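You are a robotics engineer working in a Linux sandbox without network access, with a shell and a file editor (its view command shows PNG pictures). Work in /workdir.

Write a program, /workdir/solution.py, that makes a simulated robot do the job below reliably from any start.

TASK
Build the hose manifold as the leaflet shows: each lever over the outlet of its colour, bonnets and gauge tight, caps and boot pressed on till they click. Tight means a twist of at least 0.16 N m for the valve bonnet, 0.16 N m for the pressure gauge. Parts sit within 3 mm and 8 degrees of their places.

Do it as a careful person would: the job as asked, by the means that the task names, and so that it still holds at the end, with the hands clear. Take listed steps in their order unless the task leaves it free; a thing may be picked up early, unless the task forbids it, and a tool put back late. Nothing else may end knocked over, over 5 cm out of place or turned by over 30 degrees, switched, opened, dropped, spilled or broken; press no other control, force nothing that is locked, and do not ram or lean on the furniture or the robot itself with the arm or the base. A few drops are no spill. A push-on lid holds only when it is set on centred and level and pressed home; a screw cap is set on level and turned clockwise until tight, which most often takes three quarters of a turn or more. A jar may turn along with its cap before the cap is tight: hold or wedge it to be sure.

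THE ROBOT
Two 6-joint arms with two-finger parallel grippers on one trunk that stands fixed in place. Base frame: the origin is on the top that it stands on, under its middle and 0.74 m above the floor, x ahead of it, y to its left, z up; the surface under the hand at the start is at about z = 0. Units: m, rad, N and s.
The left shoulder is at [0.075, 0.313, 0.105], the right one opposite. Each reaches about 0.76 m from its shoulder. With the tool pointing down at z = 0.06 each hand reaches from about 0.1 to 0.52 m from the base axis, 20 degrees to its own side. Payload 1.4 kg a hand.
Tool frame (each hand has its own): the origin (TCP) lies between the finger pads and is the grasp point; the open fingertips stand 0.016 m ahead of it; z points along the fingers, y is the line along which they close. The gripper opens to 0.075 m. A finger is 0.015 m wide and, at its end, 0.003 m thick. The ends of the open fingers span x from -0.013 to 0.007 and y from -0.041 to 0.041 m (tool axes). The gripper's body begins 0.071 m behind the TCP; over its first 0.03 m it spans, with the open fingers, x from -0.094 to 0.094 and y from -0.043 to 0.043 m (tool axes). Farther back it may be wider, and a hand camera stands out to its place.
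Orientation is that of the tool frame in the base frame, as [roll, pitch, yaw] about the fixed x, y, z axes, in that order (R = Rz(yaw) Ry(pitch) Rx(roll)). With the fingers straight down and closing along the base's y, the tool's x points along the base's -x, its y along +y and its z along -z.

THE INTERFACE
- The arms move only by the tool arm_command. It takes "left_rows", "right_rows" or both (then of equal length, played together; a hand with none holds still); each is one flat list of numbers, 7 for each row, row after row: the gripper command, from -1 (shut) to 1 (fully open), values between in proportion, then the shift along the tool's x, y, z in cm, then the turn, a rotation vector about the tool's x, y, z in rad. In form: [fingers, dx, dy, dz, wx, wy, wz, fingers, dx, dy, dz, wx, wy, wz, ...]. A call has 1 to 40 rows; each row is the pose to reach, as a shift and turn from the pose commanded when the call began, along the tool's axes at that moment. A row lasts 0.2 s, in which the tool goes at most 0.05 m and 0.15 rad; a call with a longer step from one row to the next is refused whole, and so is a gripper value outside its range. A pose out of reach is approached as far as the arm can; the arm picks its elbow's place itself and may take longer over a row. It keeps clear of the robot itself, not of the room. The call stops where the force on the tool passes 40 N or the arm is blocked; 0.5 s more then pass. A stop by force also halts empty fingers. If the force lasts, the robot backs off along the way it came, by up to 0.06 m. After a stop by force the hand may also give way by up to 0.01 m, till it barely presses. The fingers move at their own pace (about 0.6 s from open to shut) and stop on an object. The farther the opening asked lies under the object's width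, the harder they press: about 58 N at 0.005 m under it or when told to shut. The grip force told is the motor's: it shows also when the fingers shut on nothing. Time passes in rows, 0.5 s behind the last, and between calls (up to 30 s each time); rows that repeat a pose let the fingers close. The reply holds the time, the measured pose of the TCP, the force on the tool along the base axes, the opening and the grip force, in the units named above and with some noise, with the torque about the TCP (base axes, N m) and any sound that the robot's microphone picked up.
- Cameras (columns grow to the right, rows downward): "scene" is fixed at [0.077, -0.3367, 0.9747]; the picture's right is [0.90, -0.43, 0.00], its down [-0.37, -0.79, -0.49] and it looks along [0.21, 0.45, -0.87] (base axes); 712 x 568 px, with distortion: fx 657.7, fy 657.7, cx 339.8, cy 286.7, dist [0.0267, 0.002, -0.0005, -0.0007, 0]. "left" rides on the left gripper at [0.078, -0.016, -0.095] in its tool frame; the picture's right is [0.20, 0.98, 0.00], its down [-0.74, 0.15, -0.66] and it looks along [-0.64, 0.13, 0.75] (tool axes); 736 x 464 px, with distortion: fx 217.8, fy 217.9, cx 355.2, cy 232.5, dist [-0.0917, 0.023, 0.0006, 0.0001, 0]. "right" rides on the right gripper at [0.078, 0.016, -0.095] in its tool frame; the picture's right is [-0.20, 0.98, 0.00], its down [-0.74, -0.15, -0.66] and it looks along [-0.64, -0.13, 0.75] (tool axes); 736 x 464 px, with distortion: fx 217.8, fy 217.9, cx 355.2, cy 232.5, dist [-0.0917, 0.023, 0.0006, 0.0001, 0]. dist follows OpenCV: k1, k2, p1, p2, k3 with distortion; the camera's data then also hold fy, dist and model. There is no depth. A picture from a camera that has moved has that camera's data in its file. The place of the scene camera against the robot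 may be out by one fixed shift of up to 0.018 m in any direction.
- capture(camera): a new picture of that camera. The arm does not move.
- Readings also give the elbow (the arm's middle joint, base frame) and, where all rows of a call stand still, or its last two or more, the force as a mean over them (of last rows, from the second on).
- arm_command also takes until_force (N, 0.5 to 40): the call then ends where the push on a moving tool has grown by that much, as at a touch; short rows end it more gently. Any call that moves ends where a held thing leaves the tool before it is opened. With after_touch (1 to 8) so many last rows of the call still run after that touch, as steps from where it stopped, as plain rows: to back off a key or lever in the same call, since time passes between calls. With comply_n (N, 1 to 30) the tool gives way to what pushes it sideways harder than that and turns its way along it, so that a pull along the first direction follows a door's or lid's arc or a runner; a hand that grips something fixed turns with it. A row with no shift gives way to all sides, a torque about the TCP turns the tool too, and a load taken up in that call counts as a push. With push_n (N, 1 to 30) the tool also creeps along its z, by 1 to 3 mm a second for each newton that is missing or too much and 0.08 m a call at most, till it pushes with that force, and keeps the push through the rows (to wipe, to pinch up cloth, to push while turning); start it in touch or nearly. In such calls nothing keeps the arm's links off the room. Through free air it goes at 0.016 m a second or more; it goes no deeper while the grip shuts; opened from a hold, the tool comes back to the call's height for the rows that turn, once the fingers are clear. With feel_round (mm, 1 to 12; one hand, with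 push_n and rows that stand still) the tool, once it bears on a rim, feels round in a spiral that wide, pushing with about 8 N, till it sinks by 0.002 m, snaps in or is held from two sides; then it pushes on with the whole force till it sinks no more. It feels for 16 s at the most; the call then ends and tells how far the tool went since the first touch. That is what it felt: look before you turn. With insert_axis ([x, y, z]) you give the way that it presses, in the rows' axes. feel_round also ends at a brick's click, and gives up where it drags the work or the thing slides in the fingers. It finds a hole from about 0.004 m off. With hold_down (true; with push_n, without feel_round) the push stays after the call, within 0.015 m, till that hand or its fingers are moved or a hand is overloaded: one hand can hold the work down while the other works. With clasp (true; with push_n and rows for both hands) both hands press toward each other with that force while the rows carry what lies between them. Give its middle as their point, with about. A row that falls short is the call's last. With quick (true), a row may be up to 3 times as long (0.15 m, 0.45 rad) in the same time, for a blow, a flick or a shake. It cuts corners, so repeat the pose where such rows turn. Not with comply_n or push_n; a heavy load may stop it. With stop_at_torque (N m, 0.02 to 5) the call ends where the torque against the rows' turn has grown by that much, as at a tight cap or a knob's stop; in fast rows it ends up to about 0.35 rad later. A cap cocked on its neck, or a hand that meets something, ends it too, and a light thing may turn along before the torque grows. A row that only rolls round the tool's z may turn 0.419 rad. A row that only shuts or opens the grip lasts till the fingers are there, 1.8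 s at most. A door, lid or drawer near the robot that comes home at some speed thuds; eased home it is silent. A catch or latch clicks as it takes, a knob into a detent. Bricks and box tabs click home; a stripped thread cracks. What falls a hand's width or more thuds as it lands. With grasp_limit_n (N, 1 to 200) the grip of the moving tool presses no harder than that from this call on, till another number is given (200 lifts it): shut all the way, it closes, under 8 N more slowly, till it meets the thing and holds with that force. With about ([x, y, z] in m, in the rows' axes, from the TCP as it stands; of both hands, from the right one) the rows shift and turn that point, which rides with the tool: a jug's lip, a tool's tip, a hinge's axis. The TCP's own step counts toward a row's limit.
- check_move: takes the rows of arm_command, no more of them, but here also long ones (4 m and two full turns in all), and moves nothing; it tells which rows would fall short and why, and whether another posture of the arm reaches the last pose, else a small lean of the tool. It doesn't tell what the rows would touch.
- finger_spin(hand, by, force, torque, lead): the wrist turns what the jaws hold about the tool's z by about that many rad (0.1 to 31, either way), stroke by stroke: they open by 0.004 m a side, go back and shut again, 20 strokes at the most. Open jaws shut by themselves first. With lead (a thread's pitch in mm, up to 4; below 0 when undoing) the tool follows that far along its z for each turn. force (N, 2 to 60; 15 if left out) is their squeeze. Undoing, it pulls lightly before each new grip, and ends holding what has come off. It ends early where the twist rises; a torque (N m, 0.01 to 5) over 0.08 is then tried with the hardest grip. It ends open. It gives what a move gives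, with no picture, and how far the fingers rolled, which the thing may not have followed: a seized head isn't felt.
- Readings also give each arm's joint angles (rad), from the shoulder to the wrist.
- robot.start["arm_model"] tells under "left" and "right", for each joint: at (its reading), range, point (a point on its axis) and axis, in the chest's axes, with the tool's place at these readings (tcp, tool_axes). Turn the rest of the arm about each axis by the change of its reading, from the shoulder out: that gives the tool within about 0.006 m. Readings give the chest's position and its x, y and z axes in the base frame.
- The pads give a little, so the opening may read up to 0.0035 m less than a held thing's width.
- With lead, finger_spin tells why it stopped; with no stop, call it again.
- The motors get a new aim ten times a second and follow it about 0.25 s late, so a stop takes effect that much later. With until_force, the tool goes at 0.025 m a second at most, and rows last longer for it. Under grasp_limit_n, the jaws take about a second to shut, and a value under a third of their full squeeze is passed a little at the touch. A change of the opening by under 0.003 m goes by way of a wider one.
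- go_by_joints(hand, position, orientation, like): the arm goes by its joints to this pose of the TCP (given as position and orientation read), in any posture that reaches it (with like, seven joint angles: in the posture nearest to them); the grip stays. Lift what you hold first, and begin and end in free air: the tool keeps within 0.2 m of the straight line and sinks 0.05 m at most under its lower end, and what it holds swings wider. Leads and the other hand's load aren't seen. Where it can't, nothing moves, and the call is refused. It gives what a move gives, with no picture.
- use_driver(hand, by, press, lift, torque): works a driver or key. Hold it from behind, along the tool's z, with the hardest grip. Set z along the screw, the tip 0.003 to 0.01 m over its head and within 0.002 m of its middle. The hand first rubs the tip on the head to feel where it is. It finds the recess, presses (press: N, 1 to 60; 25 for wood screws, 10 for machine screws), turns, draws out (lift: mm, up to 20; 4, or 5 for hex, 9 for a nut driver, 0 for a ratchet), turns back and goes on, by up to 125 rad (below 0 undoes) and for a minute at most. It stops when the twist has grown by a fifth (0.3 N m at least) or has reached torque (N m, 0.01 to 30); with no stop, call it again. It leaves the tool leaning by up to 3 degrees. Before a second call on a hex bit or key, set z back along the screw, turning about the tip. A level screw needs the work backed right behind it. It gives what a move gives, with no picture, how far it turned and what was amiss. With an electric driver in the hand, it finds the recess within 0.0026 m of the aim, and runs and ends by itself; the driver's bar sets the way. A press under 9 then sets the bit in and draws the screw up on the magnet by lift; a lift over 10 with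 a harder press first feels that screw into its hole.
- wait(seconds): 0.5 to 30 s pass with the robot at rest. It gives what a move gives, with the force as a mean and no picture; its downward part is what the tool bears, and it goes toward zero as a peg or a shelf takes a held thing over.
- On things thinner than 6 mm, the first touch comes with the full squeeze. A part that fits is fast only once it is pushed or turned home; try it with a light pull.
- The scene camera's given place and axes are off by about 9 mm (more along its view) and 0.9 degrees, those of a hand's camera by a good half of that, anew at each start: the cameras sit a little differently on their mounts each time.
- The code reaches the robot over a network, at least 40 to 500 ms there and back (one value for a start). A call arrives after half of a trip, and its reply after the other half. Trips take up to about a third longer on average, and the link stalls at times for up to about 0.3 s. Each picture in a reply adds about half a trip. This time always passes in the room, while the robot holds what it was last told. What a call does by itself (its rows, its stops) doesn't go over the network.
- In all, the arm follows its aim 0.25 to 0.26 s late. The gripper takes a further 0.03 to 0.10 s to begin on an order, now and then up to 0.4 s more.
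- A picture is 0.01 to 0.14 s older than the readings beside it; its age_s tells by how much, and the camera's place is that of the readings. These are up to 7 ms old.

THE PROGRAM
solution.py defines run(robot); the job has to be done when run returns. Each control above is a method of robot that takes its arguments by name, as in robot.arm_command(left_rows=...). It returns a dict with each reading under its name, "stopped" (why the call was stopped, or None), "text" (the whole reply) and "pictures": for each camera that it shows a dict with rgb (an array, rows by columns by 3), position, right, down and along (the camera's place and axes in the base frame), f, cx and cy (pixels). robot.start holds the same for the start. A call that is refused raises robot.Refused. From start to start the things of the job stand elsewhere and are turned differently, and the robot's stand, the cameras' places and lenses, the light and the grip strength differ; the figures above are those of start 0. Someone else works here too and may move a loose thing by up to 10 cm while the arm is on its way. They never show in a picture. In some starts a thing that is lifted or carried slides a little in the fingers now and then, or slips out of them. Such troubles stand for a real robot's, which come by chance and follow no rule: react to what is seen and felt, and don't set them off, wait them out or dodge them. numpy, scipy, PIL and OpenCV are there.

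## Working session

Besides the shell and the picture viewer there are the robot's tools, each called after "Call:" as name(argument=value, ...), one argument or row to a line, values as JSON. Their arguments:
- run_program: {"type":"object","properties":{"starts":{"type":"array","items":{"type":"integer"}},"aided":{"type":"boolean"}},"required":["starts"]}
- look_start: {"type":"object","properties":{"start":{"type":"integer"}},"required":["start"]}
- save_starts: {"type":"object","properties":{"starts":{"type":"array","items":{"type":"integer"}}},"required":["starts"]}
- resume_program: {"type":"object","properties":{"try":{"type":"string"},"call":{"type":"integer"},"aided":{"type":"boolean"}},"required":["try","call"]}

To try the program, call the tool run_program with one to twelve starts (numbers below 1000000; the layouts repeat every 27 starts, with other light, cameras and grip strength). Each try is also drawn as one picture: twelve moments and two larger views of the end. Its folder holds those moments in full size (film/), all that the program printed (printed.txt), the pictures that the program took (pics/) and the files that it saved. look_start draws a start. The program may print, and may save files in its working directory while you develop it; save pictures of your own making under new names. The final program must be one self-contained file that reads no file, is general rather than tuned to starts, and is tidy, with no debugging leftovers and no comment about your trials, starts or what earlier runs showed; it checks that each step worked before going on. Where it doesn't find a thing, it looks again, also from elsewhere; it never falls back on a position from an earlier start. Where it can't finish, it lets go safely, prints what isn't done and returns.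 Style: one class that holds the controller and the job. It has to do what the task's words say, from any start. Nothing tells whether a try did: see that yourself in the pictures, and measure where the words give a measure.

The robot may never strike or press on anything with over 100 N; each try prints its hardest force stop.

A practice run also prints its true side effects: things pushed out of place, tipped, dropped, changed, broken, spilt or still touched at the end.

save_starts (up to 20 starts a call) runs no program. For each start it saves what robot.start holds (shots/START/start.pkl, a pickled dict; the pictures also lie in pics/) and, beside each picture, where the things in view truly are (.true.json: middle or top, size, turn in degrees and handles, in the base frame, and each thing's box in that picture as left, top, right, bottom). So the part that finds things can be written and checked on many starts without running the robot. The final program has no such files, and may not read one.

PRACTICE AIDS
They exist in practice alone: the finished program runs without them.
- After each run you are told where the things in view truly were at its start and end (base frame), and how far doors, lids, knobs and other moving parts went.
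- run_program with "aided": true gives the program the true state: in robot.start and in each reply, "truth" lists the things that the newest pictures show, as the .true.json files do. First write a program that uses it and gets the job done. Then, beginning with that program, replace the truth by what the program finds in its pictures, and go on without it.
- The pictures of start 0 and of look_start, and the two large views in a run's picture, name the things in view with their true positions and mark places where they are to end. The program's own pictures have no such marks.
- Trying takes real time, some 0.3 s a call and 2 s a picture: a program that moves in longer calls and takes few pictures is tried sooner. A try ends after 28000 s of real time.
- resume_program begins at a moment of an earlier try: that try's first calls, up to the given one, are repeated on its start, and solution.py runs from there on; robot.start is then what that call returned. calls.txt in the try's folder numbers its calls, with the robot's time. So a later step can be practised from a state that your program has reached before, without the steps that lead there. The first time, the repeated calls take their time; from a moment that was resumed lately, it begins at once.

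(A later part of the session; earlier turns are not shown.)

View /workdir/v/a.png

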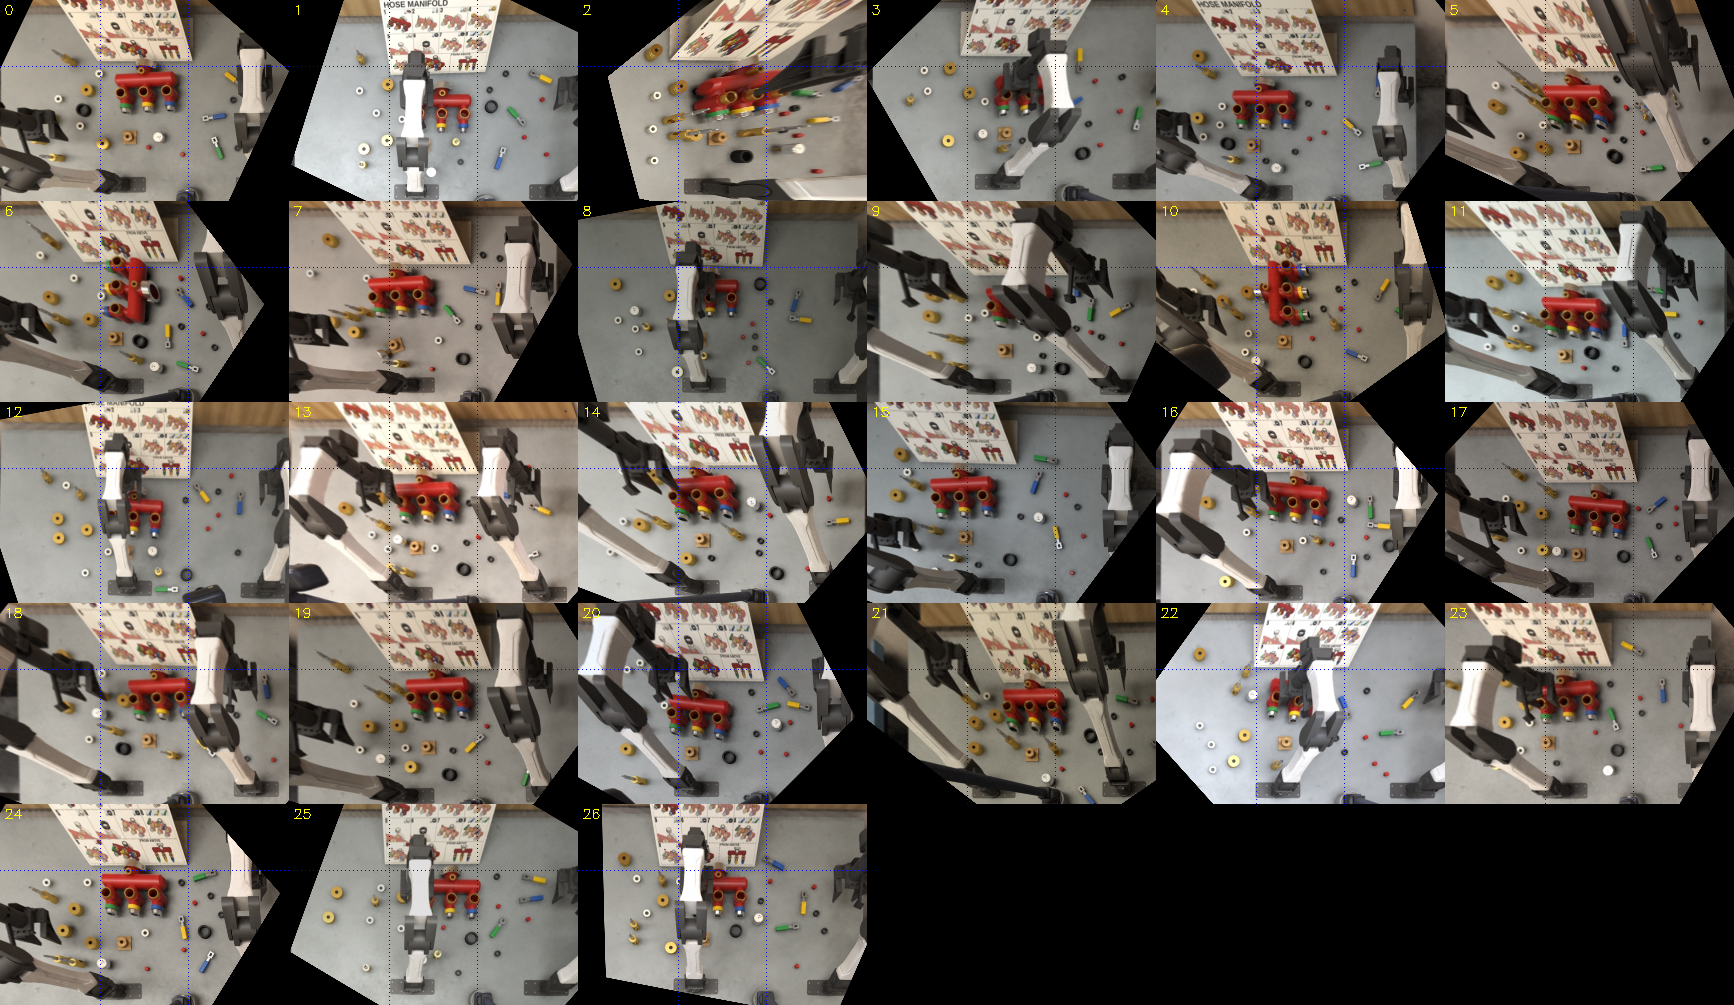

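```bash
cd /workdir && ls && wc -l src/* && cat mk.sh && cat src/a_head.py src/b_shapes.py
```

```text
__pycache__
c6.pkl
dev.py
kin.py
main.py
mk.sh
mont.py
off.py
old
ortho.py
pics
rec.py
runs
sh.py
shots
shp.py
solution.py
src
start0
t1.py
t2.py
t3.py
v
vis0.py
   88 src/a_head.py
  268 src/b_shapes.py
  224 src/c_motion.py
  189 src/d_see.py
  129 src/e_job.py
  898 total
cd /workdir; cat src/[a-z]_*.py > main.py
"""Builds the hose manifold with two soft arms and their hand cameras."""
from types import SimpleNamespace as Record

import cv2
import numpy as np
from scipy.spatial.transform import Rotation

inv, norm, rad = np.linalg.inv, np.linalg.norm, np.radians
MM = 0.001


def turn(vector):
    return cv2.Rodrigues(np.asarray(vector, float))[0]


def turn_of(matrix):
    return Rotation.from_matrix(matrix).as_rotvec()


def pose(position=(0, 0, 0), axes=np.eye(3)):
    result = np.eye(4)
    result[:3, :3], result[:3, 3] = axes, position
    return result


def nudge(six):
    return pose(six[:3], turn(six[3:6]))


def upright(position, yaw=0.0):
    return pose(position, turn([0, 0, yaw]))


def hand_pose(position, yaw, tilt):
    """Fingers down, leaning toward yaw by tilt, and closing along a level line."""
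    return pose(position, turn([0, 0, yaw]) @ turn([0, np.pi - tilt, 0]))


def moved(frame, shift):
    return pose(frame[:3, 3] + shift, frame[:3, :3])


def carry(frame, points):
    return np.asarray(points, float) @ frame[:3, :3].T + frame[:3, 3]


def unit(vectors):
    return vectors / np.maximum(norm(vectors, axis=-1, keepdims=True), 1e-12)


def wrap(angle, period=2 * np.pi):
    return (angle + period / 2) % period - period / 2


def bearing(vector):
    return np.arctan2(vector[1], vector[0])


def polar(angle, length=1.0):
    return length * np.array([np.cos(angle), np.sin(angle), 0.0])


UP = np.array([0.0, 0.0, 1.0])
TIP = pose((-0.002, 0, 0.016))  # the middle of the fingertips, in the tool frame
JOINTS = [0, 1, 3, 4, 5, 6]
STIFFNESS = np.array([80, 80, 80, 10, 10, 10.0])
FRICTION = np.array([9, 18, 20, 12, 12, 11]) * 1e-3  # rad by which a joint trails its command
ELBOW_STRAIGHT = 0.24
ERROR_SIZES = np.repeat([0.05, 0.005, 0.01, 0.003], [6, 3, 3, 6])  # joint offsets, camera shift and turn, sag per N m
# Corners of a finger in mm from the middle of the fingertips; y counts outward from its pad.
FINGER = np.array([(9, 0, 0), (-7, 0, 0), (9, 3, 0), (-7, 3, 0), (0, 30, -56), (9, 0, -81), (0, 20, -81),
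                   (-92, 0, -81), (-92, 10, -81)])
OPEN_TIPS = np.array([(9.3, -38.9, 0), (9.3, 38.9, 0)]) * MM
TRIPLE = ("plug", "ring", "bonnet", "collar", "cap", "seat")
# Width across the grip, and height of the fingertips over the part's foot.
GRIPS = {"plug": (0.014, 0.060), "ring": (0.032, 0.006), "bonnet": (0.051, 0.008), "gauge": (0.043, 0.022),
         "boot": (0.054, 0.007), "collar": (0.027, 0.006), "lever": (0.022, 0.007), "cap": (0.019, 0.006)}
SEARCH = [(0, 0), (0, 0), (1, 0), (-1, 0), (2, 0), (-2, 0), (0.5, 0.8), (0.5, -0.8), (-1, 0.8), (-1, -0.8), (3, 0), (-3, 0)]
# Places to look from: heading, reach, height, tilt, roll (degrees and m).
LOOKOUTS = {
    "right": [(30, 0.3, 0.16, 10, 0), (45, 0.42, 0.165, 17, 0), (60, 0.22, 0.145, 2, 0), (40, 0.3, 0.15, 6, 75),
              (20, 0.36, 0.24, 28, 0), (12, 0.43, 0.16, 17, 0), (5, 0.3, 0.15, 6, 75), (25, 0.33, 0.145, 6, -70),
              (-12, 0.36, 0.15, 12, 0), (0, 0.18, 0.14, 2, 0)],
    "left": [(-45, 0.22, 0.145, 2, 0), (-35, 0.3, 0.15, 6, 75), (-30, 0.42, 0.165, 17, 0), (-15, 0.3, 0.15, 6, -75),
             (-8, 0.33, 0.24, 28, 0), (2, 0.42, 0.165, 17, 0), (15, 0.3, 0.15, 6, 75), (15, 0.18, 0.14, 2, 0),
             (35, 0.44, 0.16, 20, 0), (45, 0.3, 0.15, 6, -75), (45, 0.33, 0.24, 28, 0), (65, 0.42, 0.165, 17, 0),
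             (75, 0.2, 0.145, 2, 0)],
}

# ------------------------------------------------------------------ shapes (lengths in mm)

PLAIN, RED, BRASS, GREEN, BLUE, BLACK, WHITE, STEEL = range(8)
ALONG_X, ALONG_Y = turn([0, np.pi / 2, 0]), turn([-np.pi / 2, 0, 0])


def solid(half, low, high, colour, hole=None, at=(0, 0, 0), axes=np.eye(3), edges="TBStb"):
    """A cylinder (half is a radius) or a block (half is a pair). Its edges are those at the Top, Bottom
    and Sides, and at the top and bottom of its hole."""
    return Record(round=np.isscalar(half), half=np.array(half) * MM, low=low * MM, high=high * MM, colour=colour,
                  hole=None if hole is None else np.array(hole) * MM, frame=pose(np.array(at) * MM, axes), edges=edges)


def placed(solids, frame):
    return [Record(**{**vars(s), "frame": frame @ s.frame}) for s in solids]


def lever_shape(colour):
    return [solid((13, 10.8), 0, 14.3, STEEL, (6.7, 4.2), edges="TBSt"),
            solid((10.5, 5.3), 3, 11.1, STEEL, at=(23.5, 0, 0), edges="T"),
            solid((26.4, 9.4), 1.2, 13, colour, at=(60.3, 0, 0), edges="TB")]


SHAPES = {
    "plug": [solid(16, 0, 47.6, BRASS), solid(7, 47.6, 74, STEEL), solid((5.65, 3.8), 74, 95, STEEL),
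             solid(3.25, 95, 104, STEEL)],
    "ring": [solid(16, 0, 14, WHITE, 7.5)],
    "bonnet": [solid(25.3, 0, 21.4, BRASS, 7.5, edges="TBSt")],
    "gauge": [solid(21.7, 17, 37, STEEL, edges="BS"), solid(19.7, 36, 37.3, WHITE, edges="T"), solid(6, 0, 17, BRASS)],
    "boot": [solid(27, 0, 19.8, BLACK, 19.6, edges="TBSt")],
    "collar": [solid(13.5, 0, 9, BLACK, 7.7)],
    "green lever": lever_shape(GREEN), "yellow lever": lever_shape(BRASS), "blue lever": lever_shape(BLUE),
    "cap": [solid(9.5, 0, 9.5, RED), solid(6.5, 9.5, 13, RED, edges="")],
    "stand": [solid((30, 30), 0, 5, BRASS, edges="T"), solid(20, 5, 19, BRASS, 7.4, edges="TBSt")],
    "seat": [solid(20.4, 61, 72, BRASS, 16.6, edges="TSt"), solid(26, 5, 58, RED, 17, edges="")],
    "port": [solid(13, 76, 79.4, BRASS, 6.4, edges="Tt"), solid(24, 5, 60, RED, edges="")],
}


def leaning(angle, foot):
    """The pose of a round thing that has tipped over the edge of its foot."""
    return pose((0, 0, foot * MM * np.sin(rad(angle))), turn([0, rad(angle), 0]))


ALL_ROUND = rad(np.arange(0, 360, 12))
STANDING = [(np.eye(4), [0.0])]
RESTS = {"gauge": STANDING + [(leaning(47, 6), ALL_ROUND)], "plug": STANDING + [(leaning(90, 16), ALL_ROUND)],
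         "stand": [(np.eye(4), ALL_ROUND[:8])], **{kind: [(np.eye(4), ALL_ROUND)] for kind in SHAPES if "lever" in kind}}


def main_solid(kind):
    return next(s for s in SHAPES[kind] if s.colour != STEEL)


def middle_of(kind):
    main = main_solid(kind)
    return main.frame[:3, 3] + UP * (main.high if main.colour == WHITE else (main.low + main.high) / 2)


def chord(is_round, half, start, direction):
    """Where rays enter and leave an endless cylinder or square tube."""
    start, direction = start[:2], np.where(abs(direction[:, :2]) < 1e-9, 1e-9, direction[:, :2])
    if is_round:
        a, b = (direction ** 2).sum(1), direction @ start
        root = np.sqrt(np.maximum(b * b - a * (start @ start - half * half), 0))
        return (-b - root) / a, (-b + root) / a
    one, other = (-half - start) / direction, (half - start) / direction
    return np.minimum(one, other).max(1), np.maximum(one, other).min(1)


def cast(solids, eye, rays):
    """How far each ray goes, in lengths of itself, and the colour that it meets."""
    reach, colour = np.full(len(rays), np.inf), np.full(len(rays), -1)
    for s in solids:
        start, direction = (eye - s.frame[:3, 3]) @ s.frame[:3, :3], rays @ s.frame[:3, :3]
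        slope = np.where(abs(direction[:, 2]) < 1e-9, 1e-9, direction[:, 2])
        one, other = (s.low + 1e-4 - start[2]) / slope, (s.high - 1e-4 - start[2]) / slope
        enter, leave = chord(s.round, s.half - 1e-4, start, direction)
        enter, leave = np.maximum(enter, np.minimum(one, other)), np.minimum(leave, np.maximum(one, other))
        inside = np.zeros(len(rays), bool)
        if s.hole is not None:
            hole_in, hole_out = chord(s.round, s.hole + 1e-4, start, direction)
            inside = (hole_in < enter) & (enter < hole_out)
            enter = np.where(inside, hole_out, enter)
        hit = (enter < leave) & (enter > 0) & (enter < reach)
        reach[hit], colour[hit] = enter[hit], np.where(inside, STEEL, s.colour)[hit]
    return reach, colour


def edges_of(solids, eye, step):
    """Points on the edges and outlines of solids, and the direction of the edge at each."""
    all_points, all_directions = [], []
    for s in solids:
        seen_from, points, directions, lines = carry(inv(s.frame), eye), [], [], []
        for half, z, name in ((s.half, s.high, "T"), (s.half, s.low, "B"), (s.hole, s.high, "t"), (s.hole, s.low, "b")):
            if half is None or name not in s.edges:
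                continue
            if s.round:
                angles = np.linspace(0, 2 * np.pi, max(12, int(2 * np.pi * half / step)), endpoint=False)
                points.append(np.c_[half * np.cos(angles), half * np.sin(angles), z + 0 * angles])
                directions.append(np.c_[-np.sin(angles), np.cos(angles), 0 * angles])
            else:
                corners = [(*(half * sign), z) for sign in ((1, 1), (-1, 1), (-1, -1), (1, -1))]
                lines += [(corners[i - 1], corners[i]) for i in range(4)]
        if "S" in s.edges:
            feet = [] if s.round else [s.half * (i, j) for i in (1, -1) for j in (1, -1)]
            if s.round and norm(seen_from[:2]) > 1.05 * s.half:
                spread = np.arccos(s.half / norm(seen_from[:2]))
                feet = [polar(bearing(seen_from) + side * spread, s.half)[:2] for side in (1, -1)]
            lines += [((*foot, s.low), (*foot, s.high)) for foot in feet]
        for first, last in np.array(lines):
            count = max(2, int(norm(last - first) / step))
            points.append(first + (last - first) * (np.arange(count)[:, None] + 0.5) / count)
            directions.append(np.tile(unit(last - first), (count, 1)))
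        if points:
            all_points.append(carry(s.frame, np.vstack(points)))
            all_directions.append(np.vstack(directions) @ s.frame[:3, :3].T)
    return np.vstack(all_points), np.vstack(all_directions)


# ------------------------------------------------------------------ pictures


def camera_pose(picture):
    axes = np.transpose([picture["right"], picture["down"], picture["along"]])
    return pose(picture["position"], Rotation.from_matrix(axes).as_matrix())


def read_pose(reply, hand):
    return pose(reply[hand + "_position"], Rotation.from_euler("xyz", reply[hand + "_orientation"]).as_matrix()) @ TIP


def to_pixels(view, points):
    """Where points, given in the camera's frame, show in the picture."""
    depth = np.maximum(points[..., 2], 1e-3)
    x, y = points[..., 0] / depth, points[..., 1] / depth
    k1, k2, p1, p2, k3 = view.distortion
    r = x * x + y * y
    gain = 1 + r * (k1 + r * (k2 + r * k3))
    return np.stack([x * gain + 2 * p1 * x * y + p2 * (r + 2 * x * x),
                     y * gain + p1 * (r + 2 * y * y) + 2 * p2 * x * y], -1) * view.focal + view.centre


def project(view, points):
    return to_pixels(view, carry(inv(view.pose), points))


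def rays_of(view, pixels):
    """The directions, in the base frame, in which pixels look."""
    seen = np.clip((np.reshape(pixels, (-1, 2)) - view.centre) / view.focal, -1.8, 1.8)
    flat = np.c_[seen, np.ones(len(seen))]
    for _ in range(8):
        flat[:, :2] += 0.7 * (seen - (to_pixels(view, flat) - view.centre) / view.focal)
    return unit(flat @ view.pose[:3, :3].T)


def on_level(view, pixels, height):
    rays, eye = rays_of(view, pixels), view.pose[:3, 3]
    return eye + rays * ((height - eye[2]) / np.minimum(rays[:, 2], -1e-3))[:, None]


def value_at(image, pixels):
    height, width = image.shape[:2]
    return image[np.clip(np.round(pixels[..., 1]), 0, height - 1).astype(int),
                 np.clip(np.round(pixels[..., 0]), 0, width - 1).astype(int)]


def colours_of(image, grey):
    """Names the colour of each pixel; grey is the colour of the table."""
    hue, saturation, value = cv2.split(cv2.cvtColor((image * (grey.mean() / grey)).astype(np.float32), cv2.COLOR_RGB2HSV))
    light = image.mean(2)
    small = cv2.resize(light.astype(np.uint8), None, fx=0.25, fy=0.25, interpolation=cv2.INTER_AREA)
    around = cv2.resize(cv2.medianBlur(small, 27), light.shape[::-1]).astype(np.float32)
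    colours = np.zeros(light.shape, np.uint8)
    colours[(light > np.minimum(1.1 * around + 3, (around + 255) / 2)) & (saturation < 0.25)] = WHITE
    colours[light < 0.6 * around] = BLACK
    strong = (saturation > 0.3) & (saturation * value > 16)
    for colour, low, high in ((BRASS, 21, 66), (GREEN, 85, 175), (BLUE, 195, 250)):
        colours[strong & (hue > low) & (hue < high)] = colour
    colours[strong & (saturation > 0.42) & ((hue < 21) | (hue > 340))] = RED
    return colours


def outline(view, solids, frame, blockers=()):
    """The visible edges of solids at frame: their points (in that frame), pixels and normals in the picture."""
    eye = carry(inv(frame), view.pose[:3, 3])
    points, directions = edges_of(solids, eye, norm(eye - solids[0].frame[:3, 3] - UP * solids[0].high) / 150)
    to_camera = inv(view.pose) @ frame
    pixels = to_pixels(view, carry(to_camera, points))
    along = unit(to_pixels(view, carry(to_camera, points + 1e-4 * directions)) - pixels)
    shows = value_at(view.open, pixels) & (carry(to_camera, points)[:, 2] > 0.02)
    shows &= cast([*solids, *placed(blockers, inv(frame))], eye, points - eye)[0] > 0.999
    return points[shows], pixels[shows], along[shows][:, ::-1] * [1, -1]


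def nearest_edges(view, pixels, normals, window):
    """How far along each normal the picture has an edge, and how distinct that edge is (0 to 1)."""
    steps = np.arange(-window - 1.5, window + 1.51, 0.5)
    where = (pixels[:, None] + normals[:, None] * steps[:, None]).astype(np.float32)
    profile = cv2.remap(view.image, where[..., 0], where[..., 1], cv2.INTER_LINEAR, borderMode=cv2.BORDER_REPLICATE)
    slope, steps = norm(profile[:, 2:] - profile[:, :-2], axis=2), steps[1:-1]
    peaks = (slope[:, 1:-1] >= slope[:, :-2]) & (slope[:, 1:-1] > slope[:, 2:])
    best = (peaks * np.sqrt(slope[:, 1:-1]) * np.exp(-0.5 * (steps[1:-1] / window) ** 2)).argmax(1) + 1
    before, peak, after = (slope[np.arange(len(pixels)), best + i] for i in (-1, 0, 1))
    offset = steps[best] + np.clip(0.25 * (before - after) / np.minimum(before - 2 * peak + after, -1e-6), -0.5, 0.5)
    return offset, peaks.any(1) * np.clip((peak - 3) / 12, 0, 1)


def best_shift(view, pixels, normals, window):
    """The shift in the picture that lays most of an outline onto edges."""
    steps = np.arange(-window, window + 1)
    shifts = np.stack(np.meshgrid(steps, steps), -1).reshape(-1, 2)
    where = pixels[:, None] + shifts
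    right, down = ((value_at(view.image, where + e) - value_at(view.image, where - e)) / 2 for e in np.eye(2))
    across = norm(right * normals[:, None, :1] + down * normals[:, None, 1:], axis=2)
    along = norm(right * normals[:, None, 1:] - down * normals[:, None, :1], axis=2)
    scores = np.clip((across - along) / (across + 6), 0, 1).mean(0)
    return shifts[(scores * (1 - 0.15 * (norm(shifts, axis=1) / window) ** 2)).argmax()]


def fit(view, solids, frame, spread, search=0, blockers=(), pivot=(0, 0, 0), axes=np.eye(3)):
    """Lays solids onto the edges in a picture, starting from frame.

    spread tells how far the frame may be off: shifts along axes, and turns about the base's axes at pivot.
    Returns the new frame and the share of the outline that lies on edges."""
    spread, state, anchor = np.array(spread, float) + 1e-7, np.zeros(6), carry(frame, pivot)

    def frame_at(six):
        return pose(anchor + axes @ six[:3], turn(six[3:])) @ pose(-anchor) @ frame

    for window in ((0,) if search else ()) + (3, 2, 1.5, 1.5):
        points, pixels, normals = outline(view, solids, frame_at(state), blockers)
        if len(points) < 12:
            return frame, 0.0
        if window:
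            offsets, weights = nearest_edges(view, pixels, normals, window)
        else:
            offsets, weights = normals @ best_shift(view, pixels, normals, search), np.ones(len(points))
        jacobian = np.transpose([((project(view, carry(frame_at(state + 1e-5 * e), points)) - pixels) * normals).sum(1)
                                 for e in np.eye(6)]) / 1e-5
        weights = weights * min(1, 80 / len(points))
        step = np.zeros(6)
        for scale in (window + 1, window / 2 + 0.1, window / 3 + 0.1):
            robust = weights / (1 + ((offsets - jacobian @ step) / scale) ** 2)
            step = np.linalg.solve(jacobian.T @ (jacobian * robust[:, None]) + np.diag(spread ** -2),
                                   jacobian.T @ (offsets * robust) - state / spread ** 2)
        state = state + step
    on_edges = (abs(offsets - jacobian @ step) < 0.8) * weights / min(1, 80 / len(points))
    return frame_at(state), on_edges.mean()


def colour_match(view, solids, frame, blockers=()):
    """How well the colours in the picture are those of solids at frame (0 to 1), and the share that is in view."""
    solids = placed(solids, frame)
    corners = project(view, edges_of(solids, view.pose[:3, 3], 0.008)[0])
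    low, high = corners.min(0), corners.max(0)
    low, high = low - 0.12 * (high - low) - 2, high + 0.12 * (high - low) + 2
    pixels = np.stack(np.meshgrid(*np.linspace(low, high, 28).T), -1).reshape(-1, 2)
    rays, eye = rays_of(view, pixels), view.pose[:3, 3]
    reach, expected = cast(solids, eye, rays)
    shows = value_at(view.open, pixels) & (cast(blockers, eye, rays)[0] >= reach)
    seen, colours = value_at(view.colours, pixels), list(dict.fromkeys(s.colour for s in solids if s.colour != STEEL))
    inside, outside = [shows & (expected == colour) for colour in colours], shows & (expected < 0)
    if inside[0].sum() < 10 or outside.sum() < 10:
        return 0.0, 0.0
    right = min((seen[where] == colour).mean() for where, colour in zip(inside, colours) if where.sum() >= inside[0].sum())
    return right - (seen[outside] == colours[0]).mean(), shows[expected >= 0].mean()
```

```bash
cd /workdir && cat src/c_motion.py
```

```text
class Trouble(Exception):
    """A step did not work."""


class ManifoldBuilder:
    def __init__(self, robot):
        self.robot, self.reply = robot, robot.start
        self.left, self.right = self.arms = [self.make_arm(name) for name in ("left", "right")]
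        self.shots, self.marks, self.things = [], [], []
        self.held = None

    # ---------------------------------------------------------------- the arms

    def make_arm(self, name):
        start = self.robot.start
        model, chest = start["arm_model"][name], np.array(start["chest position"])
        tcp = pose(model["tcp"] + chest, Rotation.from_matrix(np.transpose(model["tool_axes"])).as_matrix())
        arm = Record(name=name, side=1 if name == "left" else -1, tip=tcp @ TIP, opening=0.075,
                     zero=np.array(model["at"])[JOINTS], limits=np.array(model["range"])[JOINTS].T,
                     points=np.array(model["point"])[JOINTS] + chest, axes=unit(np.array(model["axis"])[JOINTS]),
                     errors=np.zeros(18), grey=None, width=start[name + "_width"], lead=np.array([FRICTION, -FRICTION]))
        arm.base = arm.points[0] * [1, 1, 0]
        arm.mount = inv(read_pose(start, name)) @ camera_pose(start["pictures"][name])
        arm.q = arm.aim = arm.zero
        return arm

    def forward(self, arm, q):
        """The fingertips' pose, and a point and the axis of each joint."""
        rotation, shift, points, axes = np.eye(3), np.zeros(3), [], []
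        for point, axis, angle in zip(arm.points, arm.axes, q - arm.zero):
            points.append(rotation @ point + shift)
            axes.append(rotation @ axis)
            rotation = rotation @ turn(axis * angle)
            shift = points[-1] - rotation @ point
        return pose(shift, rotation) @ arm.tip, np.array(points), np.array(axes)

    def jacobian(self, arm, q, point=None):
        tip, points, axes = self.forward(arm, q)
        return np.vstack([np.cross(axes, (tip[:3, 3] if point is None else point) - points).T, axes.T])

    def inverse(self, arm, goal, q=None, margin=0.0):
        """Joint angles for a pose of the fingertips, or None if it is out of reach."""
        if q is None:
            q = np.array([bearing(goal[:3, 3] - arm.base) * arm.axes[0, 2], 0.4, 1.4, 1.2, np.pi / 2, 0])
        weights = np.array([1, 1, 1, 0.2, 0.2, 0.2])
        for _ in range(25):
            tip, points, axes = self.forward(arm, q)
            error = np.r_[goal[:3, 3] - tip[:3, 3], cv2.Rodrigues(goal[:3, :3] @ tip[:3, :3].T)[0].ravel()] * weights
            if norm(error) < 2e-5:
                return q
            jacobian = np.vstack([np.cross(axes, tip[:3, 3] - points).T, axes.T]) * weights[:, None]
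            step = jacobian.T @ np.linalg.solve(jacobian @ jacobian.T + 1e-6 * np.eye(6), error)
            q = np.clip(q + step * min(1, 0.5 / abs(step).max()), arm.limits[0] + margin, arm.limits[1] - margin)
        return None

    def weight_torque(self, arm, q):
        tip, points, axes = self.forward(arm, q)
        masses = [(1.5, (points[1] + points[2]) / 2, 2), (1.0, (points[2] + points[3]) / 2, 3),
                  (0.45, points[4], 4), (0.4, points[5], 5), (0.7, carry(tip, [0, 0, -0.106]), 6)]
        return sum(mass * (np.cross(centre - points, -9.81 * UP) * axes).sum(1) * (np.arange(6) < joints)
                   for mass, centre, joints in masses)

    def bend(self, arm, q):
        """By how much the joints truly lie off their readings."""
        return arm.errors[:6] + arm.errors[12:] * self.weight_torque(arm, q)

    def tip(self, arm):
        return self.forward(arm, arm.q + self.bend(arm, arm.q))[0]

    def joints_for(self, arm, goal, q=None, margin=0.03):
        """The joint readings at which the fingertips truly are at goal, or None."""
        q = self.inverse(arm, goal, q)
        if q is None:
            return None
        q = q - self.bend(arm, q - arm.errors[:6])
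        inside = (q > arm.limits[0] + margin).all() and (q < arm.limits[1] - margin).all()
        return q if inside and q[2] > ELBOW_STRAIGHT + 4 * margin else None

    def note(self, arm, reply):
        self.reply = reply
        [self.say("   >>", l[:200]) for l in reply["text"].split("\n") if not l.startswith(("time", "left", "right", "chest", "taken", "stops so"))] #D
        q = self.inverse(arm, read_pose(reply, arm.name), arm.aim)
        arm.q = np.array(reply[arm.name + "_joint angles"])[JOINTS] if q is None else q
        arm.width = reply[arm.name + "_width"]

    def take_command(self, arm, q):
        """Makes the commanded pose known exactly."""
        tcp = self.forward(arm, q)[0] @ inv(TIP)
        reply = self.robot.go_by_joints(hand=arm.name, position=tcp[:3, 3].tolist(),
                                        orientation=Rotation.from_matrix(tcp[:3, :3]).as_euler("xyz").tolist())
        arm.aim = q
        self.note(arm, reply)

    def drive(self, arm, path, opening=None, **options):
        """Commands the joint angles in path, one row each, with more rows where a step is too long."""
        if opening is not None:
            arm.opening = opening
        rows, last = [], arm.aim
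        for q in path:
            step = inv(self.forward(arm, last)[0] @ inv(TIP)) @ self.forward(arm, q)[0] @ inv(TIP)
            count = int(max(norm(step[:3, 3]) / 0.042, norm(turn_of(step[:3, :3])) / 0.13)) + 1
            rows += [last + (q - last) * (i + 1) / count for i in range(count)]
            last = q
        for first in range(0, len(rows), 40):
            origin, numbers = inv(self.forward(arm, arm.aim)[0] @ inv(TIP)), []
            for q in rows[first:first + 40]:
                step = origin @ self.forward(arm, q)[0] @ inv(TIP)
                numbers += [np.clip(arm.opening / 0.0375 - 1, -1, 1), *step[:3, 3] * 100, *turn_of(step[:3, :3])]
            reply = self.robot.arm_command(**{arm.name + "_rows": [float(x) for x in numbers]}, **options)
            arm.aim = q
            self.note(arm, reply)
            if reply["stopped"]:
                arm.aim = arm.q
                return False
            if "out of reach" in reply["text"]:
                self.take_command(arm, arm.q)
                return False
        return True

    def lead_for(self, arm, change):
        """How far the command must be ahead for the joints to move by change; a joint that is to stay gets none."""
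        return arm.lead.mean(0) + np.clip(change / 0.002, -1, 1) * (arm.lead[0] - arm.lead[1]) / 2

    def follow(self, arm, path, opening=None, free=True, rest=1):
        """Moves the joints along path, allowing for their friction, and learns that friction if the way is free."""
        before = [arm.q, *path]
        changes = [q - before[max(i - 1, 0)] for i, q in enumerate(path)]
        aims = [np.clip(q + self.lead_for(arm, change), *(arm.limits + [[0.003], [-0.003]]))
                for q, change in zip(path, changes)]
        start = arm.q
        arrived = self.drive(arm, aims + aims[-1:] * rest, opening)
        if free and arrived:
            self.learn(arm, np.sign(changes[-1]) * (abs(changes[-1]) > 0.002) * (abs(arm.q - start) > 0.006), 0.25)
        return arrived

    def learn(self, arm, way, gain):
        """Notes how far the joints that have just slid freely trail their command."""
        for joint in np.flatnonzero(way):
            row = int(way[joint] < 0)
            arm.lead[row, joint] += gain * np.clip((arm.aim - arm.q)[joint] - arm.lead[row, joint], -0.012, 0.012)

    def line_to(self, arm, goal, step):
        start = self.tip(arm)
        shift, twist = goal[:3, 3] - start[:3, 3], turn_of(goal[:3, :3] @ start[:3, :3].T)
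        count = int(max(norm(shift) / step, norm(twist) / 0.1)) + 1
        return [pose(start[:3, 3] + shift * part, turn(twist * part) @ start[:3, :3])
                for part in np.arange(1, count + 1) / count]

    def joint_path(self, arm, poses, q=None):
        path = []
        for goal in poses:
            q = self.joints_for(arm, goal, q, margin=0.005)
            if q is None:
                raise Trouble("a place is out of reach")
            path.append(q)
        return path

    def glide(self, arm, goal, step=0.015, **options):
        """Moves the fingertips in a straight line."""
        return self.follow(arm, self.joint_path(arm, self.line_to(arm, goal, step), arm.q), **options)

    def steer(self, arm, goal, tolerance, point=(0, 0, 0), height_tolerance=0.0015, tries=7):
        """Brings a point of the hand to goal with three joints, while friction holds the others still.

        Two wrist joints move it over the table, the shoulder moves it up and down. A joint sticks
        on a short step, so it is tapped along by pulses."""
        extra = np.zeros(6)
        for attempt in range(tries + 1):
            here = carry(self.tip(arm), point)
            miss = goal - here
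            if attempt == tries or (norm(miss[:2]) < tolerance and abs(miss[2]) < height_tolerance):
                return norm(miss[:2]) < tolerance
            jacobian, change = self.jacobian(arm, arm.q + arm.errors[:6], here)[:3], np.zeros(6)
            change[[1, 3, 4]] = np.linalg.solve(jacobian[:, [1, 3, 4]], miss)
            if abs(change[1] * jacobian[2, 1]) < 0.8 * height_tolerance:
                change[[1, 3, 4]] = 0, *np.linalg.solve(jacobian[:2, 3:5], miss[:2])
            change[3:5] *= abs(change[3:5]) * norm(jacobian[:2, 3:5], axis=0) > 0.6 * tolerance
            start, way, short = arm.q, np.sign(change), (abs(change) < 0.009) & (STIFFNESS < 20)
            extra *= extra * way > 0
            step = start + 0.9 * change + self.lead_for(arm, way) + extra
            self.drive(arm, [step + short * (1.3 * change + 0.7 * FRICTION * way),
                             np.where(short, start + change + self.lead_for(arm, 0 * way), step)])
            extra += way * 0.004 * ((arm.q - start) * way < 0.4 * abs(change))

    def dip(self, arm, depth, rows=2):
        """Lowers (or lifts) the hand by the shoulder alone, which hardly moves it sideways; returns how far it sank."""
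        height, change = self.tip(arm)[2, 3], np.zeros(6)
        change[1] = -depth / self.jacobian(arm, arm.q)[2, 1]
        lead = self.lead_for(arm, np.sign(change))
        self.drive(arm, [arm.q + lead + change * (row + 1) / rows for row in range(rows)])
        return height - self.tip(arm)[2, 3]

    def press(self, arm, force, point=(0, 0, 0)):
        """Presses straight down with a point of the hand for a moment; returns the fingertips' height under that force."""
        start = arm.q
        twist = self.jacobian(arm, start, carry(self.tip(arm), point))[2] * -force / STIFFNESS
        lead = self.lead_for(arm, np.clip(twist / 20, -0.001, 0.001))
        self.drive(arm, [start + lead + twist * part for part in (0.2, 0.4, 0.6, 0.8, 1, 1)])
        height, heard = self.tip(arm)[2, 3], self.reply["text"]
        self.say("   press", force, self.tip(arm)[:3, 3], self.reply[arm.name + "_wrist_force"]) #D
        self.drive(arm, [start + self.lead_for(arm, np.zeros(6))] * 2)
        return height

    def set_jaws(self, arm, opening, **options):
        self.drive(arm, [arm.q + self.lead_for(arm, np.zeros(6))] * 3, opening, **options)

    def polar_path(self, arm, start, goal):
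        """Poses from start to goal that swing round the arm's base."""
        ends = []
        for end in (start, goal):
            heading = bearing(end[:3, 3] - arm.base)
            ends.append((heading, inv(upright(arm.base, heading)) @ end))
        (first, one), (last, other) = ends
        rolls = [wrap(bearing(end[:3, 1]) - np.pi / 2) for end in (one, other)]
        levels = [turn([0, 0, -roll]) @ end[:3, :3] for roll, end in zip(rolls, (one, other))]
        twist = turn_of(levels[1] @ levels[0].T)
        count = int(max((abs(last - first) * 0.5 + norm(other[:3, 3] - one[:3, 3])) / 0.04,
                        (abs(last - first) + abs(rolls[1] - rolls[0]) + norm(twist)) / 0.13)) + 1
        return [upright(arm.base, first + (last - first) * part) @ pose(
            one[:3, 3] + (other[:3, 3] - one[:3, 3]) * part,
            turn([0, 0, rolls[0] + (rolls[1] - rolls[0]) * part]) @ turn(twist * part) @ levels[0])
            for part in np.arange(1, count + 1) / count]
```

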